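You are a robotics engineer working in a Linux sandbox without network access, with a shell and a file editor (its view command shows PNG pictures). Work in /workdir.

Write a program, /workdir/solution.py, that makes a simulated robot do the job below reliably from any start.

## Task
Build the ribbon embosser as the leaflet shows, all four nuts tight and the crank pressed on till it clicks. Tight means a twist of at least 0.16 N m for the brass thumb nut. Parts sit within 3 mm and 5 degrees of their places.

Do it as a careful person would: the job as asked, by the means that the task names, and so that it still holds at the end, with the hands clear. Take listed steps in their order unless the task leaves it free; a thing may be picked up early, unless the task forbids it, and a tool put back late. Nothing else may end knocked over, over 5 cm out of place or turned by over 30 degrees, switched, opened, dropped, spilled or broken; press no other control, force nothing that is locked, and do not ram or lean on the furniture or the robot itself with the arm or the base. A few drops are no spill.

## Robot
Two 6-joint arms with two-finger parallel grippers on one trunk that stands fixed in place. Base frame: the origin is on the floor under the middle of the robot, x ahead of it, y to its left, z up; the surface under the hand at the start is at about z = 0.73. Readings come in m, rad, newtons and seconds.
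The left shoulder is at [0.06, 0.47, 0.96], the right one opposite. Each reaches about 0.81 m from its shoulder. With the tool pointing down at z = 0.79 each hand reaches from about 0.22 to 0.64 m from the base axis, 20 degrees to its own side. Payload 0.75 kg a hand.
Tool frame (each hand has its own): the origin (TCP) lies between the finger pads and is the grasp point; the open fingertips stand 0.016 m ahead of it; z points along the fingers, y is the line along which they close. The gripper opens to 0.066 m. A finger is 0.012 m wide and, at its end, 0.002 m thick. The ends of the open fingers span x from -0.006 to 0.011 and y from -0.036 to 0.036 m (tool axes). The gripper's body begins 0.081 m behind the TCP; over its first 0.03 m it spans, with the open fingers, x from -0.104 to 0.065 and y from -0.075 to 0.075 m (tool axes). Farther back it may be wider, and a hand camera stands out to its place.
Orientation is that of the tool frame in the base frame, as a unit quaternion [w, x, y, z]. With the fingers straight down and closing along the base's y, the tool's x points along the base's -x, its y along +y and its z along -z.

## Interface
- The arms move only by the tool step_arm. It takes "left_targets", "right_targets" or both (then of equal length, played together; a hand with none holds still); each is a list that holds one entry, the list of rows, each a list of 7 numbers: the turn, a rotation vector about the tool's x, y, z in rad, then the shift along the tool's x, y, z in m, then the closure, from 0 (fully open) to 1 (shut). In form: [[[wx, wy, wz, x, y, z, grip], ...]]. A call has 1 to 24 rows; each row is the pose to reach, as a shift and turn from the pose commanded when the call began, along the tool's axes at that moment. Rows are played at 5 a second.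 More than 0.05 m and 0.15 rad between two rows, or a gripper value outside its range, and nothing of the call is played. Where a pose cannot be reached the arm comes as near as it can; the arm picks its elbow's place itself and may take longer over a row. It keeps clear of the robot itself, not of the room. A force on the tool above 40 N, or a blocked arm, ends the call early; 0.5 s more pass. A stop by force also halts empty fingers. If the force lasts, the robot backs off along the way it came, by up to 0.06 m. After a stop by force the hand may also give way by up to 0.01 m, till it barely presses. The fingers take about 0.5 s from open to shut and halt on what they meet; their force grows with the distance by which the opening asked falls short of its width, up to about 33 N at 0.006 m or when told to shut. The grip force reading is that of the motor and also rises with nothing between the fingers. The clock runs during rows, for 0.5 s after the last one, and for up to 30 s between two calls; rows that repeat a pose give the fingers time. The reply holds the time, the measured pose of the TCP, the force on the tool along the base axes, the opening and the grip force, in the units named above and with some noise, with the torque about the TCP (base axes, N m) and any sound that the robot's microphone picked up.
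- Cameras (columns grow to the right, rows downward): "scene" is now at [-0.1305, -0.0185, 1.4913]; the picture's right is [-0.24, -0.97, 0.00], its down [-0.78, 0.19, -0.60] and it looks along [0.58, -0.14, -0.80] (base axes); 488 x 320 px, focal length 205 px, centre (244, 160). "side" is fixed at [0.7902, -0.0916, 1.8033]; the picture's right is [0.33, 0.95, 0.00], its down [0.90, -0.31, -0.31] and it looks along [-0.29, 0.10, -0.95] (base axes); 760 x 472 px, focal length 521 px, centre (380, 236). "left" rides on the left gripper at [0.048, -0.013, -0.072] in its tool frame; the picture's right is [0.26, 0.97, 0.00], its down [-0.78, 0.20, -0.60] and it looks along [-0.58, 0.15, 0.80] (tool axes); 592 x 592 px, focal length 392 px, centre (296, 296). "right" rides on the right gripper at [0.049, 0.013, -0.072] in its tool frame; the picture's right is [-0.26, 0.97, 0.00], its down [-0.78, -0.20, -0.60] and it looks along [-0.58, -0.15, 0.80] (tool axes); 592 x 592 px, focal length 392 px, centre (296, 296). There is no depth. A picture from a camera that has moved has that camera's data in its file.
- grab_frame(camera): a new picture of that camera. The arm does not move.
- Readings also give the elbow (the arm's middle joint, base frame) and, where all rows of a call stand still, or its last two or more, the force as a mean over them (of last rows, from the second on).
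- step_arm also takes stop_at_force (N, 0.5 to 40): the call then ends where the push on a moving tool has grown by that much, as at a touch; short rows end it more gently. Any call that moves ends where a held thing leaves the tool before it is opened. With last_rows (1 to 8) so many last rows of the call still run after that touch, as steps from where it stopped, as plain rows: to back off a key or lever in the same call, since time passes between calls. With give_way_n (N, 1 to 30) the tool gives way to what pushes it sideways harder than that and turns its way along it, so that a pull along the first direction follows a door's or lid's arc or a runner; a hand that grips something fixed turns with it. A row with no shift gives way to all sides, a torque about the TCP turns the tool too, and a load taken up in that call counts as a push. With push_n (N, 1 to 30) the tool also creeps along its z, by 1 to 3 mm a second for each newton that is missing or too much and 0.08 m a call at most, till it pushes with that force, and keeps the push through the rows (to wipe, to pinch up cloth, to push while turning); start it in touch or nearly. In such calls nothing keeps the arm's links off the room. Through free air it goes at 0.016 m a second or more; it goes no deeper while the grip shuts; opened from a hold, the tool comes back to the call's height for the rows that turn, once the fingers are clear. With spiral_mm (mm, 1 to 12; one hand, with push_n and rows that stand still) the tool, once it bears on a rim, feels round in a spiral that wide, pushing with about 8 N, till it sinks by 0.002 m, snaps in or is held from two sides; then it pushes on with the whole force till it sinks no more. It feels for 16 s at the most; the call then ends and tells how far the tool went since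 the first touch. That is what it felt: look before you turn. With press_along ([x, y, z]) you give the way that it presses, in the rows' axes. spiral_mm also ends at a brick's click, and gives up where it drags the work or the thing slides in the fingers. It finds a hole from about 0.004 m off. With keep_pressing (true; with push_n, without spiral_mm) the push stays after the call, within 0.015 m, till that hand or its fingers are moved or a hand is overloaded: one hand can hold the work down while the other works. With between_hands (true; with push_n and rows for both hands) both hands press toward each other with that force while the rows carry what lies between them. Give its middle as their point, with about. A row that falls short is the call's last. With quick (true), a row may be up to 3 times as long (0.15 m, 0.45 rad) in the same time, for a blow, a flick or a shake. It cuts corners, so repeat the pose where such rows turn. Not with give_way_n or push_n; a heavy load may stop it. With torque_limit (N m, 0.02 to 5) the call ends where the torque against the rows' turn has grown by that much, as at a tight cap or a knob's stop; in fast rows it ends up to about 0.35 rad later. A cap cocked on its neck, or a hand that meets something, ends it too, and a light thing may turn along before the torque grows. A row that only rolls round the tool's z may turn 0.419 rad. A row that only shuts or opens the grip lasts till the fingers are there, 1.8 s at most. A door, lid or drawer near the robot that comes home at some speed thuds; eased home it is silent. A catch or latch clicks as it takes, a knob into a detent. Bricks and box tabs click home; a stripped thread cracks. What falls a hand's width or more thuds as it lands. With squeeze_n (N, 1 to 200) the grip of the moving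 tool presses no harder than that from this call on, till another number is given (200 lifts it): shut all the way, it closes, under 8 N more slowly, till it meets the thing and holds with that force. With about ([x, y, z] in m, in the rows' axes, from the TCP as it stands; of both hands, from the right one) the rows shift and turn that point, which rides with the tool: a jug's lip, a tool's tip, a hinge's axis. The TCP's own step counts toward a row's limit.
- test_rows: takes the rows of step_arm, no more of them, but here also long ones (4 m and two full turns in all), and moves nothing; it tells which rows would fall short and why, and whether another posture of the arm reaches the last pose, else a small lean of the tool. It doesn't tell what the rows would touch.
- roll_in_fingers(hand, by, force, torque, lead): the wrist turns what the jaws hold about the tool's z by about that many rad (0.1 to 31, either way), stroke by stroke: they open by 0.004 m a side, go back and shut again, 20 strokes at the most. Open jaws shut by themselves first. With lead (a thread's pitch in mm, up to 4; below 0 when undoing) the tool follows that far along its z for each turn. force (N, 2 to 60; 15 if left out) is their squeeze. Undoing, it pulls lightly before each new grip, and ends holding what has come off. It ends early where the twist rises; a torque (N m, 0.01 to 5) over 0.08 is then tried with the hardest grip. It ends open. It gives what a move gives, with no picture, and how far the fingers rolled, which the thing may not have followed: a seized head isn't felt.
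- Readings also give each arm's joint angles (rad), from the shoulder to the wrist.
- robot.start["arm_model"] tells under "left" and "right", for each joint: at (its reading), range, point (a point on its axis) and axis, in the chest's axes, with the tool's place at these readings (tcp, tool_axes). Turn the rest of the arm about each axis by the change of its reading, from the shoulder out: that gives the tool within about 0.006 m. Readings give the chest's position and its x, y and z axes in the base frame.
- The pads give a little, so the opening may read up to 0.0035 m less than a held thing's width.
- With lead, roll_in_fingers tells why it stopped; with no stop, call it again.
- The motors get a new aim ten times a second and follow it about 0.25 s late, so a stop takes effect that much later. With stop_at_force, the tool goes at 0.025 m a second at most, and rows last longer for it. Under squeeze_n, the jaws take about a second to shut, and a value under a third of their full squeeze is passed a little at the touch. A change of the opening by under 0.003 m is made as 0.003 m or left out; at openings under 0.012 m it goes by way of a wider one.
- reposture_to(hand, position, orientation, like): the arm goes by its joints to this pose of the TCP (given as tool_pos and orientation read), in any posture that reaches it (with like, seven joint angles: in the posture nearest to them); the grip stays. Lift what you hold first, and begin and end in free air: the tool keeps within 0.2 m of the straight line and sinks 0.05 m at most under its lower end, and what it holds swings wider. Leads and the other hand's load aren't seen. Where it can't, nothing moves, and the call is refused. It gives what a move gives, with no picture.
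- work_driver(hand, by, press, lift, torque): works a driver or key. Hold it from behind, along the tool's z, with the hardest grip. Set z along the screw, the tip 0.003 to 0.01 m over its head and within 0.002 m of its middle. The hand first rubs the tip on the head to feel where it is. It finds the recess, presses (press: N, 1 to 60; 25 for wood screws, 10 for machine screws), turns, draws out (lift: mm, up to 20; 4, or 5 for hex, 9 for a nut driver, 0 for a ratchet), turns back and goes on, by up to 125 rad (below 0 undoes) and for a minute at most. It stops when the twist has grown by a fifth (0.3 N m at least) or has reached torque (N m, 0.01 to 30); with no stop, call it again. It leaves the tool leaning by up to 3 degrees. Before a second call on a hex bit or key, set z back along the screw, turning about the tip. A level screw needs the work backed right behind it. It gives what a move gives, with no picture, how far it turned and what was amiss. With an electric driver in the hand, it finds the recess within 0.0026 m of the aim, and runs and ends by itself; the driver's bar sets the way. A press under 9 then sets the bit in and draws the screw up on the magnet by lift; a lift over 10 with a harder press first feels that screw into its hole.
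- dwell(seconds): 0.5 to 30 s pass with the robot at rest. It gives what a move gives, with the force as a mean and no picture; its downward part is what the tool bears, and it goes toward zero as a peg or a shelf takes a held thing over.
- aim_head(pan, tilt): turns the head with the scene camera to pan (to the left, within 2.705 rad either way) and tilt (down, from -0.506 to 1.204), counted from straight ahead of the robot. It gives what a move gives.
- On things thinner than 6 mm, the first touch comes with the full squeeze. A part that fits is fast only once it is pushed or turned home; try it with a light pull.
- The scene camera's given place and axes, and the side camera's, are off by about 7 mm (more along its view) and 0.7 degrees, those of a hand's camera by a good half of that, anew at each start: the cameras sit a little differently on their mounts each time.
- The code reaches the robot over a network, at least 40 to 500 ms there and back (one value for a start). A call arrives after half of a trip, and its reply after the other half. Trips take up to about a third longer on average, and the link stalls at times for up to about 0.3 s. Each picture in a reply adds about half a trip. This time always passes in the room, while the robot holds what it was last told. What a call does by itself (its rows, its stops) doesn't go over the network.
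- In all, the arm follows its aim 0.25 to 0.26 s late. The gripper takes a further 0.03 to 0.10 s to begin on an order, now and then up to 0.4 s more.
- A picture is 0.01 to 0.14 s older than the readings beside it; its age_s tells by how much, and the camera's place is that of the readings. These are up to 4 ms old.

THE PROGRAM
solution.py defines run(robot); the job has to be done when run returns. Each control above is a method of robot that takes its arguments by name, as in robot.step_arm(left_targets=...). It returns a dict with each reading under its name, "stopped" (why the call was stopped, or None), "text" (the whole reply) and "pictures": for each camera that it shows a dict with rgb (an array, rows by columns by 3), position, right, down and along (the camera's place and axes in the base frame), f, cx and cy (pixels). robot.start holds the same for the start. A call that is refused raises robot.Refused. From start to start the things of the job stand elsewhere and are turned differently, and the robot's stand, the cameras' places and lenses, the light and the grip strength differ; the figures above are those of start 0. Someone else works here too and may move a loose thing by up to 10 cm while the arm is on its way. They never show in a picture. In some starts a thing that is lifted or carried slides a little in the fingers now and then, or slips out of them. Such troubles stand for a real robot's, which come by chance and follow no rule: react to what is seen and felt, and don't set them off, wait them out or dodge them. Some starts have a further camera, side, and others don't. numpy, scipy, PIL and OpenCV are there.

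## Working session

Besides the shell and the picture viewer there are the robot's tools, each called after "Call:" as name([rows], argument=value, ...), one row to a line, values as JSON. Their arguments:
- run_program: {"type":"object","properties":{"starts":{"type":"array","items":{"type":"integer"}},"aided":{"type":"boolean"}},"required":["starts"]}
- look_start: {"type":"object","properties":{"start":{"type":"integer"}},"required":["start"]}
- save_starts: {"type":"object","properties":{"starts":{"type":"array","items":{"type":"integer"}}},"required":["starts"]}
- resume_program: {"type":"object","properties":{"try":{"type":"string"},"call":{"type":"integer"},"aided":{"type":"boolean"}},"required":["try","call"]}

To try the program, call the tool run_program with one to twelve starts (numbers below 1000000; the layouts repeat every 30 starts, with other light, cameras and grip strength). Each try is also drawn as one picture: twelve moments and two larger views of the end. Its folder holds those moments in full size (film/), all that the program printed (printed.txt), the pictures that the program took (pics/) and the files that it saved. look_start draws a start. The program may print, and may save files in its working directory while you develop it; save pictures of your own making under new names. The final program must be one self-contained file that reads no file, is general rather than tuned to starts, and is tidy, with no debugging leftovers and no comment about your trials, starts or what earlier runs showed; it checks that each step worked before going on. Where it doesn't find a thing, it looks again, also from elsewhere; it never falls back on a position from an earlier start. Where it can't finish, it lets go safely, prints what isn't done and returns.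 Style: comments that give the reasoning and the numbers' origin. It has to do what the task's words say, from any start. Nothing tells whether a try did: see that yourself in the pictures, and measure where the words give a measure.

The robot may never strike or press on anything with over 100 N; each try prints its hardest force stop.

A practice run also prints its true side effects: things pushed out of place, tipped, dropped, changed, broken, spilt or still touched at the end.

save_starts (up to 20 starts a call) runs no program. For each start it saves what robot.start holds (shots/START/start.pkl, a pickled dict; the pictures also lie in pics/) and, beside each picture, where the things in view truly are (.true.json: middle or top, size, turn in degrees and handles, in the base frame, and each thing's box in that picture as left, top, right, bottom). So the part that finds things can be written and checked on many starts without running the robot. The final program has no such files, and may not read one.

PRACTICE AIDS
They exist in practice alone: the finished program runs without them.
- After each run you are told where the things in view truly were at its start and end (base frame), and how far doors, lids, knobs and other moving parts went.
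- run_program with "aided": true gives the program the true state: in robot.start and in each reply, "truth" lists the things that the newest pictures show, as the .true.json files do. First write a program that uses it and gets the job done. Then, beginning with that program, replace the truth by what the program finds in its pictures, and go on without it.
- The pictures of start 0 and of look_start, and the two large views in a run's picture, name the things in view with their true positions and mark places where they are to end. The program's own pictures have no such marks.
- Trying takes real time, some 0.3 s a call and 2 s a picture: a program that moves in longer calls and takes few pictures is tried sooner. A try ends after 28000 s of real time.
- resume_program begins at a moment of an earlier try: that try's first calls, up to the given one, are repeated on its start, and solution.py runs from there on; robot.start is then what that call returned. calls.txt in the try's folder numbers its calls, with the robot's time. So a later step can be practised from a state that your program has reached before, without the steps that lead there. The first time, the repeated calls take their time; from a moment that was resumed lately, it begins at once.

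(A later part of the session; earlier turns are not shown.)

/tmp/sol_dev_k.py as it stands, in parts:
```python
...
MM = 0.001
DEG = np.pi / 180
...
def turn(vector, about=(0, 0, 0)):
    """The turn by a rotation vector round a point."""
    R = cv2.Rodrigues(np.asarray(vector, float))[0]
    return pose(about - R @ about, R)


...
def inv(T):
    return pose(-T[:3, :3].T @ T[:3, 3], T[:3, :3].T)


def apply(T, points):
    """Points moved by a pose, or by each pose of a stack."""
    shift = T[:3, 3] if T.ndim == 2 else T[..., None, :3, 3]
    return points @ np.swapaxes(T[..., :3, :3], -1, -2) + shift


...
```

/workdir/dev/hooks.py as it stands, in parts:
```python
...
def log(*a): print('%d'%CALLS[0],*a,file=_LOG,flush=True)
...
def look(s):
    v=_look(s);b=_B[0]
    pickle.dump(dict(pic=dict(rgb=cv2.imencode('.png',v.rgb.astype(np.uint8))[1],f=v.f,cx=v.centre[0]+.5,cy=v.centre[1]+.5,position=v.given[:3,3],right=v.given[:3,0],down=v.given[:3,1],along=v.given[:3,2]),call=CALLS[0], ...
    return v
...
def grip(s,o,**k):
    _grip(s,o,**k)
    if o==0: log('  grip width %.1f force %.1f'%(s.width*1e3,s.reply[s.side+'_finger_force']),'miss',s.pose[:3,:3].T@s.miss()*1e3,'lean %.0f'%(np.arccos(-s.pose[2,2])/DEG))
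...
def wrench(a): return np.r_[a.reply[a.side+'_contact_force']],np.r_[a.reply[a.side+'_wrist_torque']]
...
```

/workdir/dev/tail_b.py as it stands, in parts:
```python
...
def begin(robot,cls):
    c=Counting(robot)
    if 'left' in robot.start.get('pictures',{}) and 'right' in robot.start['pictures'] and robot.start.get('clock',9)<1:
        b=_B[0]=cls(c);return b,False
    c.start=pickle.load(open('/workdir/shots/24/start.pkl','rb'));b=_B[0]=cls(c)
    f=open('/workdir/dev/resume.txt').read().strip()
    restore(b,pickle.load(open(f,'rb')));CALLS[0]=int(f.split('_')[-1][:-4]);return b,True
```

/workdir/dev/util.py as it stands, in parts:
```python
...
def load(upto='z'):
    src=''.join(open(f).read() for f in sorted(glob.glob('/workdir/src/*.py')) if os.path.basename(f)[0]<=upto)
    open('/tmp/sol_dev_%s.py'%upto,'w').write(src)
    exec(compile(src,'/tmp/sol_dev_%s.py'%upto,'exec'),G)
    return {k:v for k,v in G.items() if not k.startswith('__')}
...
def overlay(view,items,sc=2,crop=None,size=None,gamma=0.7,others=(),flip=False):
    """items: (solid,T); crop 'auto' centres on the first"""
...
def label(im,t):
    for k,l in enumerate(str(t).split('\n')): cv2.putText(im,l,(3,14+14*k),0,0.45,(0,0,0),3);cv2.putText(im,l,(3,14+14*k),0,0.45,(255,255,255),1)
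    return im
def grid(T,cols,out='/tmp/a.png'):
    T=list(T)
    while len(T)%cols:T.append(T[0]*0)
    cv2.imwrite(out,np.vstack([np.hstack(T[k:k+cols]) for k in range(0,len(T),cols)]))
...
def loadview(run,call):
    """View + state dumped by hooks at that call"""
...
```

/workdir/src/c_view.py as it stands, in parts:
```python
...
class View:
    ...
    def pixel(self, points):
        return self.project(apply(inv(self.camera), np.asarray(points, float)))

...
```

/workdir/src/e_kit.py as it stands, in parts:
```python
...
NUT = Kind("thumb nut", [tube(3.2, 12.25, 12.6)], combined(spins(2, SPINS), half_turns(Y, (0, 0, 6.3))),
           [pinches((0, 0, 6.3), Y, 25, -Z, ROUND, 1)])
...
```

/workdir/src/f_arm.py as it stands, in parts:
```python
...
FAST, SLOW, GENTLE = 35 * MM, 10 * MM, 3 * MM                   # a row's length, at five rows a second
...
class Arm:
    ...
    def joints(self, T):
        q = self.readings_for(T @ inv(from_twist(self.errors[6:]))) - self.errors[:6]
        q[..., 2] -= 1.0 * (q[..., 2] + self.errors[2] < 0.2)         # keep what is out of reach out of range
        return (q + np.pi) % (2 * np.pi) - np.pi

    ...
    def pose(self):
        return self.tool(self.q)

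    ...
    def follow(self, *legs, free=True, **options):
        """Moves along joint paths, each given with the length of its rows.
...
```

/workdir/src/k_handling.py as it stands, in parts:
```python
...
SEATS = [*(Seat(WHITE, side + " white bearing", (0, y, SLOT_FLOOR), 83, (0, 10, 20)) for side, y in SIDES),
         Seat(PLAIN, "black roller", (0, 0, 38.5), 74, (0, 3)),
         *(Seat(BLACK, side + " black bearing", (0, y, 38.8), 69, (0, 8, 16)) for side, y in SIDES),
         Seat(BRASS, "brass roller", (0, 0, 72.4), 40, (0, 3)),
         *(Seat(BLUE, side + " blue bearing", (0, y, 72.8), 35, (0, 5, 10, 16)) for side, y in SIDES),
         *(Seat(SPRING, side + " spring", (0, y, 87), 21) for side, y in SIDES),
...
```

```bash
cd /workdir; for f in dev/build.sh dev/hooks.py dev/tail_b.py dev/tail_c.py dev/tail_x.py dev/util.py dev/v2.py dev/v3.py dev/lg.sh dev/smoke.py dev/t_plan.py dev/t_far.py dev/resume.txt; do echo "### $f"; cat $f; done
```

```text
### dev/build.sh
#!/bin/sh
# dev/build.sh [tail] -> solution.py
cd /workdir; cat src/*.py "$@" > solution.py; python3 -m py_compile solution.py && echo built $(wc -l < solution.py) lines
### dev/hooks.py

# ---- development hooks
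import pickle,time,sys
np.set_printoptions(precision=2,suppress=True,linewidth=200)
_LOG=open('log.txt','w');_B=[None]
def log(*a): print('%d'%CALLS[0],*a,file=_LOG,flush=True)
CALLS=[0]
class Counting:
    def __init__(s,r): s.r=r;s.start=r.start;s.Refused=r.Refused;s.last=r.start;s.truth=r.start.get('truth')
    def __getattr__(s,n):
        f=getattr(s.r,n)
        def g(**k):
            r=f(**k);CALLS[0]+=1
            if 'clock' in r and 'left_tool_pos' in r: s.last=r
            if r.get('truth'): s.truth=r['truth']
            t=r.get('text','')
            extra=[l for l in t.split('\n') if l and 'joints allow a turn' not in l and not l.startswith(('clock','left_','right_','chest','head','picture'))]
            if (extra or r.get('stopped')) and n!='grab_frame': log('  TEXT',n,r.get('stopped'),extra)
            return r
        return g
def snapshot(b):
    K={id(v):k for k,v in globals().items() if isinstance(v,Kind)}
    return dict(frame=b.frame,things=[dict(t.__dict__,kind=K[id(t.kind)]) for t in b.things],
        arms=[{k:(v if k!='held' or v is None else (b.things.index(v[0]),v[1])) for k,v in a.__dict__.items() if k not in('robot','reply')} for a in b.arms],
        sightings=[(b.arms.index(s[0]),)+s[1:] for s in b.sightings],extra={k:v for k,v in b.__dict__.items() if k not in('frame','things','arms','sightings','robot')})
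def restore(b,d):
    b.frame=d['frame'];b.things=[];b.__dict__.update(d['extra'])
    for t in d['things']:
        k=globals()[t['kind']];n=Thing(k,None);n.__dict__.update(t,kind=k,setbacks=n.setbacks);b.things.append(n)
    for a,s in zip(b.arms,d['arms']):
        a.__dict__.update(s)
        if a.held: a.held=(b.things[a.held[0]],a.held[1])
    b.sightings=[(b.arms[s[0]],)+s[1:] for s in d['sightings']]
_look=Arm.look
def look(s):
    v=_look(s);b=_B[0]
    pickle.dump(dict(pic=dict(rgb=cv2.imencode('.png',v.rgb.astype(np.uint8))[1],f=v.f,cx=v.centre[0]+.5,cy=v.centre[1]+.5,position=v.given[:3,3],right=v.given[:3,0],down=v.given[:3,1],along=v.given[:3,2]),call=CALLS[0],side=s.side,camera=v.camera,given=v.given,q=v.q,width=s.width,tool=s.pose,truth=s.robot.truth,state=snapshot(b)),open('view%04d.pkl'%CALLS[0],'wb'))
    return v
Arm.look=look
_find=find
def find(view,solid,guess,prior,*a,**k):
    f=_find(view,solid,guess,prior,*a,**k);e=f.pose@inv(guess)
    log('  find %s score %.2f n %d shift %s turn %s'%(sys._getframe(1).f_code.co_name,f.score,f.count,(f.pose[:3,3]-guess[:3,3])*1e3,to_twist(e)[:3]/DEG));return f
_grip=Arm.grip
def grip(s,o,**k):
    _grip(s,o,**k)
    if o==0: log('  grip width %.1f force %.1f'%(s.width*1e3,s.reply[s.side+'_finger_force']),'miss',s.pose[:3,:3].T@s.miss()*1e3,'lean %.0f'%(np.arccos(-s.pose[2,2])/DEG))
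Arm.grip=grip
def tr(b,name):
    return [(t['centre'],t['yaw'],t['tilt']) for t in b.robot.truth if name in t['name']]
def wrench(a): return np.r_[a.reply[a.side+'_contact_force']],np.r_[a.reply[a.side+'_wrist_torque']]
_play=Arm.play;_DUMP=open('plays.pkl','wb')
def play(s,c,**k):
    r=_play(s,c,**k)
    pickle.dump(dict(call=CALLS[0],side=s.side,command=s.command,aim=s.aim,q=s.q,push=s.push,wrench=np.r_[wrench(s)],width=s.width,held=s.held is not None,ok=r),_DUMP);_DUMP.flush()
    return r
Arm.play=play
### dev/tail_b.py

KT={'white lower bearing':WHITE,'black middle bearing':BLACK,'blue upper bearing':BLUE,'red buffer spring':SPRING,'bridge bar':BAR,'feed table':TRAY,'black plain roller':PLAIN,'brass pattern roller':BRASS,'brass thumb nut':NUT}
def from_truth(b,tr):
    c=[t for t in tr if t['name']=='black plain roller']
    for t in tr:
        k=KT.get(t['name'])
        if k is None: continue
        c=np.array(t['centre']);yaw=t['yaw']*DEG+(np.pi/2 if k in(WHITE,BLACK,BLUE,TRAY,BAR) else 0)
        T=pose(c) if k is PLAIN else pose(c+[0,.011,0]) if k is BRASS else pose([c[0],c[1],t['foot_top_z'][0]])@turn(yaw*Z)
        n=Thing(k,T)
        if all(np.linalg.norm(o.middle-n.middle)>0.012 for o in b.things): b.things.append(n)
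def save(b,name): pickle.dump(snapshot(b),open('state_%s_%d.pkl'%(name,CALLS[0]),'wb'));log('SAVED',name,CALLS[0])
def begin(robot,cls):
    c=Counting(robot)
    if 'left' in robot.start.get('pictures',{}) and 'right' in robot.start['pictures'] and robot.start.get('clock',9)<1:
        b=_B[0]=cls(c);return b,False
    c.start=pickle.load(open('/workdir/shots/24/start.pkl','rb'));b=_B[0]=cls(c)
    f=open('/workdir/dev/resume.txt').read().strip()
    restore(b,pickle.load(open(f,'rb')));CALLS[0]=int(f.split('_')[-1][:-4]);return b,True
### dev/tail_c.py
def run(robot):
    b,resumed=begin(robot,Handler)
    if not resumed:
        from_truth(b,robot.start['truth']);things=b.things;b.things=[]
        b.get_ready();b.things=things
        log('frame',to_twist(b.frame)*[57.3,57.3,57.3,1e3,1e3,1e3])
        for a in b.arms: log(a.errors*np.r_[[57.3]*9,[1e3]*3])
    try:
        for k,seat in enumerate(SEATS[:12]):
            if any(t.seat is not None and np.linalg.norm(apply(t.seat,t.kind.middle)-apply(seat.pose,seat.kind.middle))<0.004 for t in b.things): continue
            save(b,'s%d'%k);b.fit_part(seat)
        save(b,'s12')
    except Trouble as e: print('TROUBLE',e);log('TROUBLE',e)
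### dev/tail_x.py
def run(robot):
    b,resumed=begin(robot,Handler)
    for seat in SEATS[10:12]: b.fit_part(seat)
    save(b,'s12')
    seat=SEATS[15];a,home=b.fit_part(seat);save(b,'nut')
    b.line_up(a,seat,home,seat.depth+8*MM);f=b.line_up(a,seat,home,seat.depth+4*MM)
    def show(t):
        P=inv(f)@a.pose@a.held[1]
        log(t,apply(P,NUT.middle)*1e3,'w %.1f'%(a.width*1e3),*wrench(a))
    for z in (14,12,10,8,6):
        b.bring(a,f@pose(z*MM*Z)@home,GENTLE,free=False);show(z)
    a.look();log(tr(b,'nut'));save(b,'nuton')
    c=apply(f,seat.pose[:3,3]);T0=f@pose(8*MM*Z)@home@inv(a.held[1]);log('q',a.q)
    for ang in (-15,-30,-45,-60,-75,-90):
        a.follow((a.line(turn(ang*DEG*Z,c)@T0),SLOW),free=False);show(ang)
    a.look();log(tr(b,'nut'))
    a.grip(0.033);a.look();log(tr(b,'nut'))
    a.follow((a.line(pose(0.03*Z)@a.pose),SLOW));a.look();log(tr(b,'nut'))
### dev/util.py
import glob,pickle,sys,os,json,time
G={}
def load(upto='z'):
    src=''.join(open(f).read() for f in sorted(glob.glob('/workdir/src/*.py')) if os.path.basename(f)[0]<=upto)
    open('/tmp/sol_dev_%s.py'%upto,'w').write(src)
    exec(compile(src,'/tmp/sol_dev_%s.py'%upto,'exec'),G)
    return {k:v for k,v in G.items() if not k.startswith('__')}
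import numpy as np, cv2
np.set_printoptions(precision=2,suppress=True,linewidth=170)
def overlay(view,items,sc=2,crop=None,size=None,gamma=0.7,others=(),flip=False):
    """items: (solid,T); crop 'auto' centres on the first"""
    im=(255*(view.rgb[...,::-1]/255.)**gamma).astype(np.uint8)
    x0=y0=0
    if crop is not None:
        if isinstance(crop,str):
            uv=view.pixel(G['apply'](items[0][1],items[0][0].corners));c=(uv.min(0)+uv.max(0))/2;h=int(min(300,max(uv.max(0)-uv.min(0))*0.65+6))
            c=np.clip(c,0,591);crop=(int(c[0])-h,int(c[1])-h,int(c[0])+h,int(c[1])+h)
        x0,y0,x1,y1=crop
        im=cv2.copyMakeBorder(im,400,400,400,400,cv2.BORDER_CONSTANT)[y0+400:y1+400,x0+400:x1+400]
    if size: sc=size/im.shape[0]
    im=cv2.resize(im,(size,size) if size else None,fx=sc,fy=sc,interpolation=cv2.INTER_CUBIC)
    cols=[(0,255,255),(255,0,255),(0,255,0),(255,255,0),(0,0,255)]
    for k,(s,T) in enumerate(items):
        p,_=view.edges(s,T,others,pitch=max(1.5,6/sc))
        if len(p):
            for u in view.pixel(G['apply'](T,p)):
                cv2.circle(im,(int(((u[0]-x0+.5)*sc-.5)*8),int(((u[1]-y0+.5)*sc-.5)*8)),6,cols[k%5],-1,cv2.LINE_AA,3)
    return np.ascontiguousarray(im[::-1,::-1]) if flip else im
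def label(im,t):
    for k,l in enumerate(str(t).split('\n')): cv2.putText(im,l,(3,14+14*k),0,0.45,(0,0,0),3);cv2.putText(im,l,(3,14+14*k),0,0.45,(255,255,255),1)
    return im
def grid(T,cols,out='/tmp/a.png'):
    T=list(T)
    while len(T)%cols:T.append(T[0]*0)
    cv2.imwrite(out,np.vstack([np.hstack(T[k:k+cols]) for k in range(0,len(T),cols)]))
def shots(run): return pickle.load(open(glob.glob('/workdir/runs/%s*/shots.pkl'%run)[0],'rb'))
def loadview(run,call):
    """View + state dumped by hooks at that call"""
    import glob
    from PIL import Image
    d=glob.glob('/workdir/runs/%s*'%run)[0] if not run.startswith('/') else run
    v=pickle.load(open('%s/view%04d.pkl'%(d,call),'rb'))
    if 'pic' in v: pic=dict(v['pic'],rgb=cv2.imdecode(v['pic']['rgb'],1))
    else:
        best=None
        for f in glob.glob('%s/pics/*_%s.json'%(d,v['side'])):
            if 'true' in f: continue
            k=int(os.path.basename(f).split('_')[0])
            if True:
                j=json.load(open(f));e=np.linalg.norm(np.array(j['position'])-v['given'][:3,3])+1e-6*abs(k-call)
                if best is None or e<best[0]: best=e,f,j
        pic=dict(best[2],rgb=np.array(Image.open(best[1][:-4]+'png').convert('RGB')))
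    view=G['View'](pic);view.camera=v['camera'];view.q=v['q'];view.hand=(G['fingers'](v['width']),v['tool'])
    view.free=1.0-cv2.dilate(view.cover(*view.hand),np.ones((7,7))).astype(np.float32)
    st=v['state'];view.d=v;view.frame=st['frame']
    view.things=[dict(t,kind=G[t['kind']]) for t in st['things']]
    a=st['arms'][v['side']=='right'];view.arm=a
    view.held=None if not a['held'] else (view.things[a['held'][0]]['kind'],v['tool']@a['held'][1])
    return view
def built(view):
    return G['Solid'].joined([(G['FRAME'],np.eye(4))]+[(t['kind'].solid,t['seat']) for t in view.things if t['seat'] is not None])
### dev/v2.py
from util import *
globals().update(load('k'))
T=[];run=sys.argv[1];half=int(sys.argv[2])
for c in map(int,sys.argv[3:]):
    v=loadview(run,c)
    tip=v.pixel(apply(v.hand[1],TIP+0.012*Z)).astype(int)
    crop=(tip[0]-half,tip[1]-half,tip[0]+half,tip[1]+half)
    T.append(label(overlay(v,[(built(v),v.frame)]+([(v.held[0].solid,v.held[1])] if v.held else []),size=440,crop=crop,gamma=0.6),c))
grid(T,3)
### dev/v3.py
from util import *
globals().update(load('k'))
T=[]
for r,c in (('020',318),('020',320),('017',320)):
    v=loadview(r,c);k,P=v.held
    T.append(label(overlay(v,[(k.solid,P)],crop='auto',size=520,gamma=0.8),c))
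grid(T,3)
### dev/lg.sh
#!/bin/sh
# dev/lg.sh RUN [grep -v pattern]
sed 's/shift/s/; s/turn/t/; s/score/sc/; s/  */ /g; s/find //; s/<genexpr>/frame/' /workdir/runs/$1*/log.txt | grep -Ev "${2:-zzzz}" | cut -c1-${3:-120}
### dev/smoke.py
# runs solution.py's run() up to the first robot call
import runpy,os,sys,traceback
os.makedirs('/tmp/smoke',exist_ok=True);os.chdir('/tmp/smoke')
class Done(BaseException): pass
class R:
    start={};Refused=KeyError
    def __getattr__(s,n):
        def f(**k): raise Done(n)
        return f
try: runpy.run_path('/workdir/solution.py')['run'](R())
except Done as e: print('smoke ok',e)
### dev/t_plan.py
import sys;sys.path.insert(0,'/workdir/dev')
from util import *
globals().update(load('i'))
K={'white lower bearing':WHITE,'black middle bearing':BLACK,'blue upper bearing':BLUE,'red buffer spring':SPRING,'bridge bar':BAR,'feed table':TRAY,'black plain roller':PLAIN,'brass pattern roller':BRASS,'brass thumb nut':NUT,'embosser crank':CRANK}
class R: pass
def mkbench(n,rng):
    r=R();r.start=pickle.load(open('/workdir/shots/%d/start.pkl'%n,'rb'))
    b=Bench(r);tr=json.load(open('/workdir/shots/%d/pics/000_scene.true.json'%n))
    tr=tr['things'] if isinstance(tr,dict) else tr
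    c=[t for t in tr if t['name']=='black plain roller'][0]['centre']
    b.frame=pose([c[0]+.006,c[1]-.212,.7396])
    for t in tr:
        k=K.get(t['name'])
        if k is None: continue
        c=np.array(t['centre']);yaw=t['yaw']*DEG+(np.pi/2 if k in(WHITE,BLACK,BLUE,TRAY,BAR) else 0)
        if k is PLAIN:T=pose(c)
        elif k is BRASS:T=pose(c+[0,.011,0])
        else:
            rest=min(k.rests,key=lambda T:abs(np.arccos(np.clip(T[2,2],-1,1))/DEG-t['tilt'])+rng.random()*3)
            T=pose([c[0],c[1],max(.73,t['foot_top_z'][0]+.001) if t['tilt']>5 else t['foot_top_z'][0]])@turn(yaw*Z)@rest
            if T[2,3]<.76 and 5<t['tilt']<40: T=pose([0,0,.004])@T
        b.things.append(Thing(k,T))
    return b
def seat(x,y,z): return pose(np.array([x,y,z])*MM)
STEPS=[(WHITE,[seat(0,j*62,24.9) for j in(1,-1)],107.8,(0,10,20)),(PLAIN,[seat(0,0,38.5)],113,(0,3)),(BLACK,[seat(0,j*62,38.8) for j in(1,-1)],107.8,(0,8,16)),
 (BRASS,[seat(0,0,72.4)],113,(0,3)),(BLUE,[seat(0,j*62,72.8) for j in(1,-1)],107.8,(0,5,10,16)),(SPRING,[seat(0,j*62,86.5) for j in(1,-1)],107.8,(0,4,8)),
 (BAR,[seat(0,j*62,107.8) for j in(1,-1)],131.1,(0,6)),(NUT,[seat(i*24,j*62,118.2) for i in(1,-1) for j in(1,-1)],131.1,(0,)),(TRAY,[seat(i*46.1,0,10.7) for i in(1,-1)],24.1,(0,4))]
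if __name__=='__main__':
  for k in K.values(): print(k.name,k.grips.shape[:2],len(k.rests),end='; ')
  print()
  for n in map(int,sys.argv[1:]):
    b=mkbench(n,np.random.default_rng(n));out=[];t0=time.time()
    for kind,seats,entry,drops in STEPS:
        for S in seats:
            cand=[t for t in b.things if t.kind is kind and t.seat is None]
            if not cand: b.things.append(Thing(kind,None));b.things[-1].seat=S;continue
            res=[]
            for t in cand:
                rel=b.relief([t]);goals=[Station(pose(d*MM*Z)@b.frame@S,((entry+10-d)*MM-S[2,3])*Z,d/25) for d in drops]
                c,m=plan(b.arms,rel,t,goals)
                if c>STOPOVER_COST+1: c,m=plan(b.arms,rel,t,goals,stopovers(b.frame,rel,t))
                res.append((c,m,t,goals))
            c,m,t,goals=min(res,key=lambda r:r[0]);t.seat=S
            if m is None: out.append('%s:FAIL'%kind.name.split()[-1][:3]);continue
            tool=t.pose@kind.grips[m[1],m[2]]
            out.append('%s%.1f%s%d%s'%(kind.name[:3],c,m[0].side[0].upper(),np.arccos(-tool[2,2])/DEG,'*' if m[3] not in goals else 'd%d'%drops[goals.index(m[3])] if goals.index(m[3]) else ''))
    print(n,(b.frame[:2,3]*1e3).round(),'%.0fs'%(time.time()-t0),' '.join(out),flush=True)
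### dev/t_far.py
from t_plan import *
n=int(sys.argv[1])
b=mkbench(n,np.random.default_rng(n));b.things=[]
for kind,seats,entry,drops in STEPS[:-1]:
    for S in seats: b.things.append(Thing(kind,None));b.things[-1].seat=S
rel=b.relief();S=b.frame@STEPS[-1][1][0]
pts=finger_points(0.018)
for arm in b.arms:
  rows=[]
  for pitch,x,angle,bey,drop in itertools.product(np.arange(15,56,2.5)*DEG,(11,15,18,21,23),np.arange(-30,31,2.5),(4,7),(0,4)):
    ahead, closing = np.array([0, np.cos(pitch), -np.sin(pitch)]), np.array([0, np.sin(pitch), np.cos(pitch)])
    beyond = min(5.5 / np.sin(pitch + TAPER) - 4.9 * abs(np.sin(angle * DEG)), bey)
    width = np.array([0, 4.6, 11]) @ closing
    for k,(g,w,_) in enumerate(pinches(np.array([x*-arm.sign, -31.4, 48.4]) - width / 2 * closing + beyond * ahead, closing, width, ahead, [angle])):
        T=pose(drop*MM*Z)@S@(turn(np.pi*Z) if arm.sign>0 else np.eye(4))@g
        rows.append((pitch/DEG,x,angle,bey,drop,k,T))
  T=np.array([r[-1] for r in rows]);q=arm.joints(T)
  room=rel.room(T,pts,0);body=rel.room(T,BODY_POINTS,1)
  ok=(room>0)&(body>0)&(q[:,2]>0.3)
  print(arm.side,ok.sum())
  for k in [k for k in np.argsort(q[:,1]) if ok[k]][:8]: print('  ',np.array(rows[k][:6]),q[k],(room[k]*1e3).round(1),(body[k]*1e3).round(1))
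### dev/resume.txt
/workdir/runs/020_start24/state_s10_304.pkl
```

```bash
cd /workdir; cat > dev/tail_x.py <<'EOF'
def run(robot):
    b,resumed=begin(robot,Handler)
    seat=SEATS[15];a=b.arms[1];f=b.frame
    P=inv(f)@a.pose@a.held[1];log('now',apply(P,NUT.middle)*1e3,'q',a.q)
    c=apply(a.pose@a.held[1],NUT.middle)
    def nut():
        return [(np.round(np.array(t['centre'])*1e3,1).tolist(),t['yaw'],t['tilt']) for t in b.robot.truth if 'nut' in t['name'] and np.linalg.norm(np.array(t['centre'])-c)<0.03]
    def show(t):
        log(t,apply(inv(f)@a.pose@a.held[1],NUT.middle)*1e3,'w %.1f'%(a.width*1e3),*wrench(a),nut())
    T0=pose(-2*MM*Z)@a.pose;a.look();show('start')
    def arc(T,a0,a1): return a.joints(np.array([turn(x*DEG*Z,c)@T for x in np.linspace(a0,a1,13)]))
    a.follow((arc(T0,0,-90),SLOW*3),free=False);show('first')
    for k in range(22):
        z=a.pose[2,3];a.grip(0.033)
        T0=T0.copy();T0[2,3]=z
        a.follow((arc(T0,-90,60),SLOW*3));a.grip(0);show('  shut')
        a.follow((arc(pose(-0.5*MM*Z)@T0,60,-90),SLOW*3),free=False);show('stroke %d'%k)
    a.grip(0.033);a.look();show('end')
    log([t for t in b.robot.truth if 'nut' in t['name']][0])
EOF
echo /workdir/runs/021_start24/state_nuton_370.pkl > dev/resume.txt; dev/build.sh dev/hooks.py dev/tail_b.py dev/tail_x.py; python3 dev/smoke.py; ls runs | tail -3
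```

```text
built 1555 lines
smoke ok grab_frame
019_start24
020_start24
021_start24
```

Call:
resume_program(try="021_start24", call=370, aided=true)

```text
start 24: the program ran to its end; ended at 1153 s after 136 calls; force stops 0; side effects: none; picture: runs/022_start24/film.png
truly, at the start (base frame, m): white lower bearing middle [0.294, 0.126, 0.746], turned -74.0 degrees; black middle bearing middle [0.361, -0.049, 0.756], turned 104.0 degrees; blue upper bearing middle [0.346, 0.025, 0.752], turned -138.0 degrees; red buffer spring middle [0.407, 0.151, 0.749], turned 23.0 degrees; bridge bar middle [0.312, -0.095, 0.744], turned -90.0 degrees; feed table middle [0.547, -0.205, 0.764], turned -90.0 degrees; white lower bearing middle [0.395, 0.269, 0.746], turned -162.0 degrees; black middle bearing middle [0.367, 0.19, 0.756], turned -18.0 degrees; blue upper bearing middle [0.303, 0.17, 0.752], turned -4.0 degrees; red buffer spring middle [0.274, -0.263, 0.749], turned -119.0 degrees; bridge bar middle [0.403, -0.184, 0.744], turned 157.0 degrees; feed table middle [0.591, -0.332, 0.764], turned -122.0 degrees; black plain roller middle [0.451, 0.162, 0.756], turned 0.0 degrees; brass pattern roller middle [0.536, 0.151, 0.756], turned 0.0 degrees; brass thumb nut middle [0.273, -0.189, 0.745], turned -67.0 degrees; brass thumb nut middle [0.361, -0.357, 0.745], turned 115.0 degrees
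truly, at the end (base frame, m): white lower bearing middle [0.457, -0.112, 0.772], turned 89.0 degrees; black middle bearing middle [0.456, -0.112, 0.796], turned 90.0 degrees; blue upper bearing middle [0.457, 0.012, 0.826], turned -90.0 degrees; red buffer spring middle [0.456, 0.012, 0.837], turned 179.0 degrees; bridge bar middle [0.456, -0.111, 0.853], turned 89.0 degrees; feed table middle [0.547, -0.205, 0.764], turned -90.0 degrees; white lower bearing middle [0.457, 0.012, 0.772], turned -91.0 degrees; black middle bearing middle [0.457, 0.012, 0.796], turned 89.0 degrees; blue upper bearing middle [0.456, -0.112, 0.826], turned -90.0 degrees; red buffer spring middle [0.455, -0.113, 0.837], turned -67.0 degrees; bridge bar middle [0.458, 0.013, 0.853], turned 89.0 degrees; feed table middle [0.591, -0.332, 0.764], turned -122.0 degrees; black plain roller middle [0.457, -0.05, 0.778], turned 0.0 degrees; brass pattern roller middle [0.456, -0.062, 0.812], turned 0.0 degrees; brass thumb nut middle [0.432, -0.112, 0.865], turned -170.0 degrees; brass thumb nut middle [0.361, -0.357, 0.745], turned 115.0 degrees
```

```bash
cd /workdir; cat runs/022*/log.txt | sed 's/  */ /g' | cut -c1-220
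```

```text
370 now [-23.95 -61.5 132.71] q [ 0.77 0.67 1.14 -0. 1.35 -0.28]
371 start [-23.91 -61.62 131.68] w 22.4 [ 0. -0.2 0.1] [-0.03 0.01 0. ] [([432.0, -112.0, 873.0], -140.0, 1)]
373 first [-24.19 -62.99 130.24] w 22.4 [13.1 10.6 -3.4] [-0.15 0.25 0.06] [([432.0, -112.0, 871.0], 129.0, 0)]
377 grip width 23.5 force 31.0 miss [-0.17 -0.24 1.26] lean 1
377 shut [-24. -61.69 131.5 ] w 23.5 [ 4.4 3.2 -0.1] [ 0.14 -0.09 0. ] [([433.0, -112.0, 871.0], 129.0, 0)]
379 stroke 0 [-24.1 -62.83 130.94] w 22.4 [11.8 10.8 -0.5] [-0.31 0.1 0.07] [([433.0, -112.0, 871.0], -7.0, 0)]
383 grip width 23.8 force 30.9 miss [ 1.05 -0.33 0.6 ] lean 1
383 shut [-24.73 -60.73 131.5 ] w 23.8 [ 9.9 10. 0.5] [-0.12 0.14 -0.05] [([433.0, -112.0, 871.0], -7.0, 0)]
385 stroke 1 [-24.33 -62.65 130.94] w 23.5 [10.4 8.6 -0.1] [-0.25 0.02 0.05] [([433.0, -112.0, 870.0], -155.0, 0)]
389 grip width 23.8 force 31.0 miss [-0.22 0.08 -0.02] lean 1
389 shut [-23.78 -61.69 130.91] w 23.8 [12.6 13.1 -0.1] [-0.26 0.08 0.02] [([433.0, -112.0, 870.0], -155.0, 0)]
391 stroke 2 [-25.16 -62.13 130.75] w 23.8 [12.7 11.7 -1. ] [-0.26 0.05 0.07] [([433.0, -112.0, 870.0], 55.0, 0)]
395 grip width 22.4 force 30.9 miss [-0.51 -0.22 -0.13] lean 1
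395 shut [-23.85 -62.04 130.6 ] w 22.4 [ 4. 4.3 -1.1] [ 0.2 -0.18 -0.05] [([433.0, -112.0, 870.0], 54.0, 0)]
397 stroke 3 [-25.37 -62.17 130.16] w 22.4 [10.9 9.7 -0.4] [-0.23 -0.06 0.09] [([433.0, -112.0, 870.0], -96.0, 0)]
401 grip width 23.5 force 30.7 miss [ 0.91 -0.07 0.19] lean 1
401 shut [-24.52 -60.74 130.29] w 23.5 [ 4.2 4.7 -1.2] [ 0.19 -0.17 -0.01] [([433.0, -112.0, 870.0], -96.0, 0)]
403 stroke 4 [-23.44 -63.14 129.75] w 22.4 [12.4 11.8 0.4] [-0.21 0.09 0.13] [([433.0, -112.0, 869.0], 128.0, 0)]
407 grip width 23.8 force 30.7 miss [-0.77 0.22 0.36] lean 1
407 shut [-23.4 -62.09 130.11] w 23.8 [ 3.5 3.9 -0.8] [ 0.18 -0.15 -0.03] [([433.0, -112.0, 869.0], 128.0, 0)]
409 stroke 5 [-25.24 -61.78 129.74] w 23.5 [12.8 12.2 0.5] [-0.21 0.33 0.01] [([433.0, -112.0, 869.0], -21.0, 0)]
413 grip width 23.8 force 30.6 miss [0.67 0.12 0.19] lean 1
413 shut [-24.18 -60.79 129.88] w 23.8 [14.9 13.6 -0.2] [-0.32 0.22 -0.05] [([433.0, -112.0, 869.0], -21.0, 0)]
415 stroke 6 [-24.29 -62.6 129.44] w 23.8 [13.4 12.5 0.1] [-0.31 0.11 0.12] [([433.0, -112.0, 868.0], -172.0, 0)]
419 grip width 22.1 force 30.9 miss [-0.79 -0.37 1.17] lean 1
419 shut [-23.85 -62.34 130.6 ] w 22.1 [ 3.4 3.5 -1.6] [ 0.15 -0.14 0.07] [([433.0, -112.0, 868.0], -172.0, 0)]
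421 stroke 7 [-25.83 -61.7 129.85] w 22.1 [11.8 10.3 0.6] [-0.31 0.31 0.08] [([433.0, -112.0, 868.0], 39.0, 0)]
425 grip width 23.5 force 31.2 miss [ 0.14 -0.17 0.67] lean 1
425 shut [-24.16 -61.44 130.5 ] w 23.5 [5.2 5.9 0. ] [ 0.05 -0.05 -0.06] [([433.0, -112.0, 868.0], 39.0, 0)]
427 stroke 8 [-23.43 -63.03 130.14] w 22.1 [12.7 9.7 0.1] [-0.31 0.17 0.07] [([433.0, -112.0, 868.0], -97.0, 0)]
431 grip width 23.5 force 30.8 miss [-0.39 0.19 -0.82] lean 1
431 shut [-23.58 -61.77 129.31] w 23.5 [ 3.2 3.6 -0.7] [ 0.15 -0.13 -0.07] [([433.0, -112.0, 868.0], -97.0, 0)]
433 stroke 9 [-25.35 -61.96 128.85] w 23.5 [14.2 12.3 -0.2] [-0.3 0.3 0.04] [([433.0, -112.0, 867.0], 116.0, 0)]
437 grip width 23.8 force 30.8 miss [ 0.23 -0.12 0.48] lean 1
437 shut [-24.17 -61.36 129.31] w 23.8 [6.3 5.8 0.1] [ 0.13 -0.15 -0.02] [([433.0, -112.0, 867.0], 115.0, 0)]
439 stroke 10 [-25.14 -62.04 128.65] w 23.8 [13.5 11.6 0.4] [-0.44 0.21 0.1 ] [([433.0, -112.0, 867.0], -35.0, 0)]
443 grip width 22.4 force 30.7 miss [ 0.38 -0.17 0.38] lean 1
443 shut [-24.25 -61.2 128.99] w 22.4 [8.9 9.1 0.4] [ 0.05 0.02 -0.02] [([433.0, -112.0, 867.0], -36.0, 0)]
445 stroke 11 [-24.97 -62.18 128.56] w 22.4 [10.6 9.8 -0.3] [-0.1 -0.04 0.07] [([433.0, -112.0, 866.0], 174.0, 0)]
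449 grip width 23.5 force 31.4 miss [-0. 0.09 0.38] lean 1
449 shut [-23.89 -61.49 128.91] w 23.5 [14. 13.1 0.3] [-0.34 0.18 -0.02] [([433.0, -112.0, 866.0], 174.0, 0)]
451 stroke 12 [-24.54 -62.35 128.45] w 22.4 [12.7 11.6 0. ] [-0.36 0.16 0.11] [([433.0, -112.0, 866.0], 38.0, 0)]
455 grip width 23.5 force 30.8 miss [ 0.09 -0.09 0.78] lean 1
455 shut [-24.04 -61.42 129.2 ] w 23.5 [5.2 5.2 0.6] [ 0.14 -0.09 -0.02] [([433.0, -112.0, 866.0], 38.0, 0)]
457 stroke 13 [-24.76 -62.16 128.25] w 23.5 [12.2 11.3 0.3] [-0.39 0.16 0.12] [([433.0, -112.0, 866.0], -109.0, 0)]
461 grip width 23.8 force 31.0 miss [-0.04 0.17 -0.42] lean 1
461 shut [-23.83 -61.47 127.8 ] w 23.8 [5.9 5.6 0.2] [ 0.06 -0.07 -0.02] [([433.0, -112.0, 866.0], -109.0, 0)]
463 stroke 14 [-22.97 -63.06 127.44] w 23.8 [14.6 13.1 0. ] [-0.3 0.2 0.34] [([433.0, -112.0, 865.0], -167.0, 0)]
467 grip width 22.4 force 30.9 miss [-0.38 -0.04 -0.23] lean 1
467 shut [-23.74 -61.85 127.22] w 22.4 [13.2 12.2 0.2] [-0.28 0.07 0.13] [([433.0, -112.0, 865.0], -168.0, 0)]
469 stroke 15 [-20.78 -64.21 127.23] w 23.5 [15.6 12.2 -0.6] [-0.35 0.14 0.38] [([433.0, -112.0, 865.0], -169.0, 0)]
473 grip width 22.4 force 31.1 miss [ 0.21 -0.27 0.08] lean 1
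473 shut [-24.26 -61.45 127.31] w 22.4 [ 4.7 4.6 -1.7] [ 0.12 -0.03 0.03] [([433.0, -112.0, 865.0], -169.0, 0)]
474 TEXT step_arm stopped in row 24 (right hand): the held thing left the tool; the commanded pose is now the measured one ['stopped in row 24 (right hand): the held thing left the tool; the commanded pose is now the mea
474 stroke 16 [ -9.92 -73.99 127.52] w 0.0 [ 0.4 0.7 -0.1] [-0.13 0.04 0.03] [([432.0, -112.0, 865.0], -170.0, 0)]
478 grip width 0.0 force 23.9 miss [ 1.41 2.15 10.78] lean 2
478 shut [-22.86 -58.95 138.34] w 0.0 [ 3.7 3.2 -3.9] [ 0.21 -0.19 -0.02] [([432.0, -112.0, 865.0], -170.0, 0)]
480 stroke 17 [-24.24 -59.13 133.2 ] w 0.0 [13.2 13.3 -1.7] [-0.13 0.21 0.01] [([432.0, -112.0, 865.0], -170.0, 0)]
484 grip width 0.0 force 24.3 miss [-0.64 0.93 6.44] lean 1
484 shut [-22.8 -61.4 139.68] w 0.0 [ 3.1 2.4 -3.2] [ 0.21 -0.19 -0.03] [([432.0, -112.0, 865.0], -170.0, 0)]
486 stroke 18 [-24.64 -59.56 134.62] w 0.0 [ 8.2 6.8 -3.1] [ 0.18 -0.13 -0.03] [([432.0, -112.0, 865.0], -170.0, 0)]
490 grip width 0.0 force 23.7 miss [0.96 0.6 2.2 ] lean 1
490 shut [-23.88 -60.34 136.81] w 0.0 [ 8.8 7.7 -3.1] [ 0.14 -0.1 -0.02] [([432.0, -112.0, 865.0], -170.0, 0)]
492 stroke 19 [-24.83 -60.54 135.52] w 0.0 [ 7.5 7.5 -3.3] [ 0.2 -0.16 -0.01] [([432.0, -112.0, 865.0], -170.0, 0)]
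496 grip width 0.0 force 24.3 miss [-0.27 -0.05 0.97] lean 1
496 shut [-23.84 -61.64 136.47] w 0.0 [ 6.7 6.2 -4.3] [ 0.24 -0.18 0.02] [([432.0, -112.0, 865.0], -170.0, 0)]
498 stroke 20 [-25.41 -60.73 135.84] w 0.0 [ 9. 8.9 -3.3] [-0.03 0.02 -0.01] [([432.0, -112.0, 865.0], -170.0, 0)]
502 grip width 0.0 force 24.1 miss [0.34 0.09 1.18] lean 1
502 shut [-24.03 -61.13 136.99] w 0.0 [ 8.5 8.2 -3. ] [ 0.1 -0.13 -0.04] [([432.0, -112.0, 865.0], -170.0, 0)]
504 stroke 21 [-24.57 -60.97 135.83] w 0.0 [12. 12. -1.5] [-0.18 0.05 0.02] [([432.0, -112.0, 865.0], -170.0, 0)]
506 end [-24.22 -60.92 136.08] w 32.9 [ 7.5 7.9 -2.7] [ 0.05 -0.13 0.01] [([432.0, -112.0, 865.0], -170.0, 0)]
506 {'name': 'brass thumb nut', 'centre': [0.432, -0.112, 0.865], 'size': [0.025, 0.025, 0.013], 'yaw': -170.0, 'tilt': 0, 'foot_top_z': [0.859, 0.872]}
```

```bash
cd /workdir; export OMP_NUM_THREADS=1; ls -la --time-style=full-iso runs/022*/ | head -20; ls runs/021*/view03[5-9]*; cat > dev/v4.py <<'EOF'
from util import *
globals().update(load('k'))
T=[]
for r,c in (('021',351),('021',353),('021',361),('022',371),('022',506),('021',379)):
    try: v=loadview(r,c)
    except Exception as e: print(r,c,e);continue
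    n=[t for t in v.things if t['kind'] is NUT]
    P=v.held[1] if v.held else min((t['pose'] for t in n),key=lambda P:np.linalg.norm(P[:3,3]-v.hand[1][:3,3]))
    uv=v.pixel(apply(P,NUT.middle)).astype(int);h=95
    T.append(label(overlay(v,[],crop=(uv[0]-h,uv[1]-h,uv[0]+h,uv[1]+h),size=420,gamma=0.8),c))
grid(T,3)
EOF
cd dev; python3 v4.py
```

```text
total 2344
drwxr-xr-x  4 agent agent    4096 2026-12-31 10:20:47.500913047 +0000 .
drwxr-xr-x 29 agent agent    4096 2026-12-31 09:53:48.424853871 +0000 ..
-rw-r--r--  1 agent agent   10736 1970-01-01 00:00:00.000000000 +0000 calls.txt
drwxr-xr-x  2 agent agent    4096 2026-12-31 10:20:47.484913047 +0000 film
-rw-r--r--  1 agent agent 1148787 1970-01-01 00:00:00.000000000 +0000 film.png
-rw-r--r--  1 agent agent    7319 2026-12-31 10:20:30.308912419 +0000 log.txt
drwxr-xr-x  2 agent agent    4096 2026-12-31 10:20:30.265728588 +0000 pics
-rw-r--r--  1 agent agent   57268 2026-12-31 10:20:29.548912391 +0000 plays.pkl
-rw-r--r--  1 agent agent       0 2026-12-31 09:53:48.748296336 +0000 printed.txt
-rw-r--r--  1 agent agent   81277 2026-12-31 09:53:48.430877015 +0000 solution.py
-rw-r--r--  1 agent agent  527016 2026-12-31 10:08:26.488941979 +0000 view0371.pkl
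-rw-r--r--  1 agent agent  540452 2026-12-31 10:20:30.308020766 +0000 view0506.pkl
runs/021_start24/view0352.pkl
runs/021_start24/view0354.pkl
runs/021_start24/view0359.pkl
runs/021_start24/view0361.pkl
runs/021_start24/view0363.pkl
runs/021_start24/view0370.pkl
runs/021_start24/view0377.pkl
runs/021_start24/view0379.pkl
runs/021_start24/view0381.pkl
021 351 [Errno 2] No such file or directory: '/workdir/runs/021_start24/view0351.pkl'
021 353 [Errno 2] No such file or directory: '/workdir/runs/021_start24/view0353.pkl'
```

```bash
cd /workdir; for d in runs/0{13,14,17,20,21,22}*; do echo $d $(stat -c %y $d/solution.py | cut -c12-19) $(stat -c %y $d/log.txt 2>/dev/null| cut -c12-19) $(wc -l < $d/calls.txt) $(tail -1 $d/calls.txt | cut -c1-80); done; ls -la --time-style=full-iso runs/021*/view* | awk '{print $7,$9}' | cut -c1-8,19- | head -40 | tr '\n' ' '; nproc; uptime
```

```text
runs/013_start0 05:00:09 05:01:42 113 113 172.2 s step_arm
runs/013_start22 05:00:09 05:01:54 115 115 209.4 s step_arm
runs/013_start27 05:00:09 05:01:42 114 114 169.4 s step_arm
runs/014_start24 05:13:47 05:22:05 255 255 541.2 s grab_frame
runs/017_start24 05:32:20 05:36:33 346 346 725.7 s grab_frame
runs/020_start24 05:48:24 05:53:30 341 341 715.8 s step_arm
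runs/021_start24 05:55:24 06:02:29 381 381 789.7 s grab_frame
runs/022_start24 09:53:48 10:20:30 506 506 1152.5 s grab_frame
05:59:13 runs/021_start24/view0307.pkl 05:59:15 runs/021_start24/view0309.pkl 05:59:24 runs/021_start24/view0314.pkl 05:59:34 runs/021_start24/view0318.pkl 05:59:37 runs/021_start24/view0320.pkl 05:59:50 runs/021_start24/view0327.pkl 05:59:52 runs/021_start24/view0329.pkl 05:59:54 runs/021_start24/view0331.pkl 06:00:02 runs/021_start24/view0337.pkl 06:00:09 runs/021_start24/view0340.pkl 06:00:11 runs/021_start24/view0342.pkl 06:00:24 runs/021_start24/view0349.pkl 06:00:28 runs/021_start24/view0352.pkl 06:00:30 runs/021_start24/view0354.pkl 06:00:40 runs/021_start24/view0359.pkl 06:00:46 runs/021_start24/view0361.pkl 06:00:48 runs/021_start24/view0363.pkl 06:01:06 runs/021_start24/view0370.pkl 06:02:23 runs/021_start24/view0377.pkl 06:02:27 runs/021_start24/view0379.pkl 06:02:29 runs/021_start24/view0381.pkl 2
 14:27:25 up 10:51,  0 users,  load average: 0.00, 0.00, 0.00
```

```bash
cd /workdir/dev; sed -i "s/('021',351),('021',353)/('021',352),('021',354)/" v4.py; OMP_NUM_THREADS=1 python3 v4.py
```

```text
(no output)
```

View /tmp/a.png

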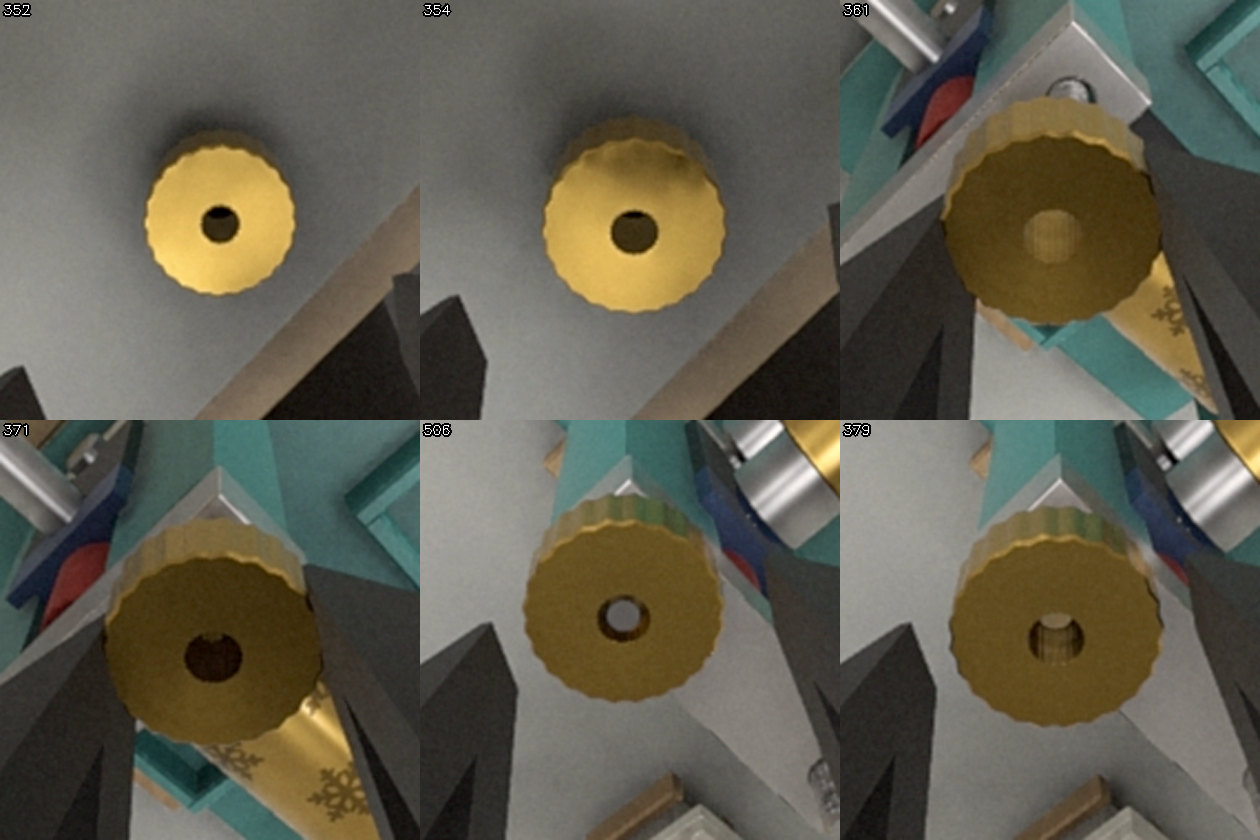

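```bash
cd /workdir
ls runs/013_start0 | tr '\n' ' '; cat dev/tail_a.py; grep -v find runs/013_start0/log.txt | tail -12 | cut -c1-200; python3 - <<'EOF'
import json
for n in (0,):
    t=json.load(open('/workdir/shots/%d/pics/000_scene.true.json'%n)); t=t['things'] if isinstance(t,dict) else t
    for x in t: print(x['name'],x['centre'],x['size'],x['yaw'],x['tilt'])
EOF
```

```text
calls.txt film film.png log.txt pics printed.txt solution.py view0006.pkl view0008.pkl view0010.pkl view0012.pkl view0014.pkl view0016.pkl view0018.pkl view0020.pkl view0022.pkl view0025.pkl view0027.pkl view0029.pkl view0031.pkl view0033.pkl view0035.pkl view0037.pkl view0039.pkl view0041.pkl view0044.pkl view0046.pkl view0048.pkl view0051.pkl view0053.pkl view0055.pkl 
def run(robot):
    b=_B[0]=Bench(Counting(robot));t0=time.process_time()
    b.get_ready()
    log('frame',to_twist(b.frame)*[57.3,57.3,57.3,1e3,1e3,1e3],'cpu',time.process_time()-t0)
    for a in b.arms: log(a.errors*np.r_[[57.3]*9,[1e3]*3])
    for a,P in zip(b.arms,([(-120,110),(-110,300),(50,290)],[(-120,-110),(-110,-320),(70,-290)])):
        for p in P:
            v=b.look_at(a,apply(b.frame,np.r_[p,0]*MM),0.27,70*DEG);log('SURVEY');b.sight_frame(a,v)
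    b.calibrate()
    log('frame',to_twist(b.frame)*[57.3,57.3,57.3,1e3,1e3,1e3],'cpu',time.process_time()-t0)
    for a in b.arms: log(a.errors*np.r_[[57.3]*9,[1e3]*3])
    rng=np.random.default_rng(0)
    for a in b.arms:
        n=0
        while n<4:
            T=b.frame@pose([rng.uniform(-.1,0),a.sign*rng.uniform(.06,.2),0.2])@turn(-rng.uniform(0.2,0.8)*Y)@DOWN
            if not strain(a.joints(T))<1 or not strain(a.joints(pose(-0.03*Z)@T))<1: continue
            n+=1;b.travel(a,a.joints(T));E=[a.miss()]
            for d in (10,15,18): a.follow((a.line(pose(-d*MM*Z)@T),GENTLE*1.5));E.append(a.miss())
            G=a.tool(a.aim)[:3,3]
            for i in range(2): a.nudge(G-a.pose[:3,3],Z);E.append(G-a.pose[:3,3])
            a.follow((a.line(pose(G-6*MM*Z,a.pose[:3,:3])),GENTLE),free=False);E.append(a.miss())
            log('SERVO',*[e*1e3 for e in E])
104   TEXT step_arm None ["right joints allow a turn about the tool's z of: [2.269, -3.84]"]
105   TEXT step_arm None ["right joints allow a turn about the tool's z of: [2.269, -3.84]"]
106   TEXT step_arm None ["right joints allow a turn about the tool's z of: [2.269, -3.84]"]
106 SERVO [ 0.74  0.2  -0.85] [ 0.64 -0.96  1.37] [-0.43 -0.56  1.78] [-0.42 -0.36 -1.2 ] [1.02 1.31 2.79] [-0.77  0.64  4.42] [-0.87  0.65 -1.68]
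107   TEXT step_arm None ["right joints allow a turn about the tool's z of: [1.92, -4.189]"]
108   TEXT step_arm None ["right joints allow a turn about the tool's z of: [1.92, -4.189]"]
109   TEXT step_arm None ["right joints allow a turn about the tool's z of: [1.745, -4.189]"]
110   TEXT step_arm None ["right joints allow a turn about the tool's z of: [1.745, -4.189]"]
111   TEXT step_arm None ["right joints allow a turn about the tool's z of: [1.745, -4.189]"]
112   TEXT step_arm None ["right joints allow a turn about the tool's z of: [1.745, -4.189]"]
113   TEXT step_arm None ["right joints allow a turn about the tool's z of: [1.745, -4.189]"]
113 SERVO [-1.27 -1.4  -1.05] [ 0.29 -0.54 -4.63] [0.74 0.4  0.29] [0.06 1.08 1.2 ] [-0.27  0.81  1.4 ] [-0.64 -1.17  1.09] [-0.19  0.15 -1.53]
white lower bearing [0.371, 0.243, 0.746] [0.023, 0.028, 0.014] -80.0 0
black middle bearing [0.404, 0.342, 0.742] [0.023, 0.028, 0.034] 154.0 90
blue upper bearing [0.454, 0.139, 0.752] [0.023, 0.028, 0.026] -11.0 0
red buffer spring [0.377, 0.113, 0.749] [0.017, 0.017, 0.02] -141.0 0
bridge bar [0.529, -0.128, 0.744] [0.018, 0.066, 0.011] 164.0 0
feed table [0.607, -0.377, 0.755] [0.072, 0.048, 0.05] 92.0 0
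white lower bearing [0.508, 0.213, 0.746] [0.023, 0.028, 0.014] -84.0 0
black middle bearing [0.454, 0.306, 0.756] [0.023, 0.028, 0.034] -100.0 0
blue upper bearing [0.511, 0.336, 0.747] [0.023, 0.028, 0.026] -110.0 26
red buffer spring [0.358, -0.195, 0.749] [0.017, 0.017, 0.02] -10.0 0
bridge bar [0.536, -0.323, 0.744] [0.018, 0.066, 0.011] 8.0 15
feed table [0.677, -0.366, 0.748] [0.072, 0.048, 0.05] 159.0 69
black plain roller [0.551, 0.212, 0.756] [0.034, 0.034, 0.154] 0.0 90
brass pattern roller [0.636, 0.201, 0.756] [0.034, 0.034, 0.176] 0.0 90
brass thumb nut [0.389, 0.008, 0.745] [0.025, 0.025, 0.013] -83.0 0
brass thumb nut [0.398, -0.268, 0.745] [0.025, 0.025, 0.013] 88.0 0
```

```bash
cd /workdir/dev; export OMP_NUM_THREADS=1; grep -B1 SURVEY ../runs/013_start0/log.txt | cut -c1-60 | grep SURVEY | tr '\n' ' ';grep SURVEY ../runs/013_start22/log.txt | tr '\n' ' '; grep SURVEY ../runs/013_start27/log.txt | tr '\n' ' '; cat > v5.py <<'EOF'
from util import *
globals().update(load('k'))
run=sys.argv[1]
calls=[int(l.split()[0]) for l in open('/workdir/runs/%s/log.txt'%run) if 'SURVEY' in l]
grid([label(overlay(loadview(run,c),[],size=480,gamma=0.9),c) for c in calls],3)
EOF
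python3 v5.py 013_start0
```

```text
44 SURVEY 46 SURVEY 48 SURVEY 51 SURVEY 53 SURVEY 55 SURVEY 46 SURVEY 48 SURVEY 50 SURVEY 53 SURVEY 55 SURVEY 57 SURVEY 45 SURVEY 47 SURVEY 49 SURVEY 52 SURVEY 54 SURVEY 56 SURVEY 
```

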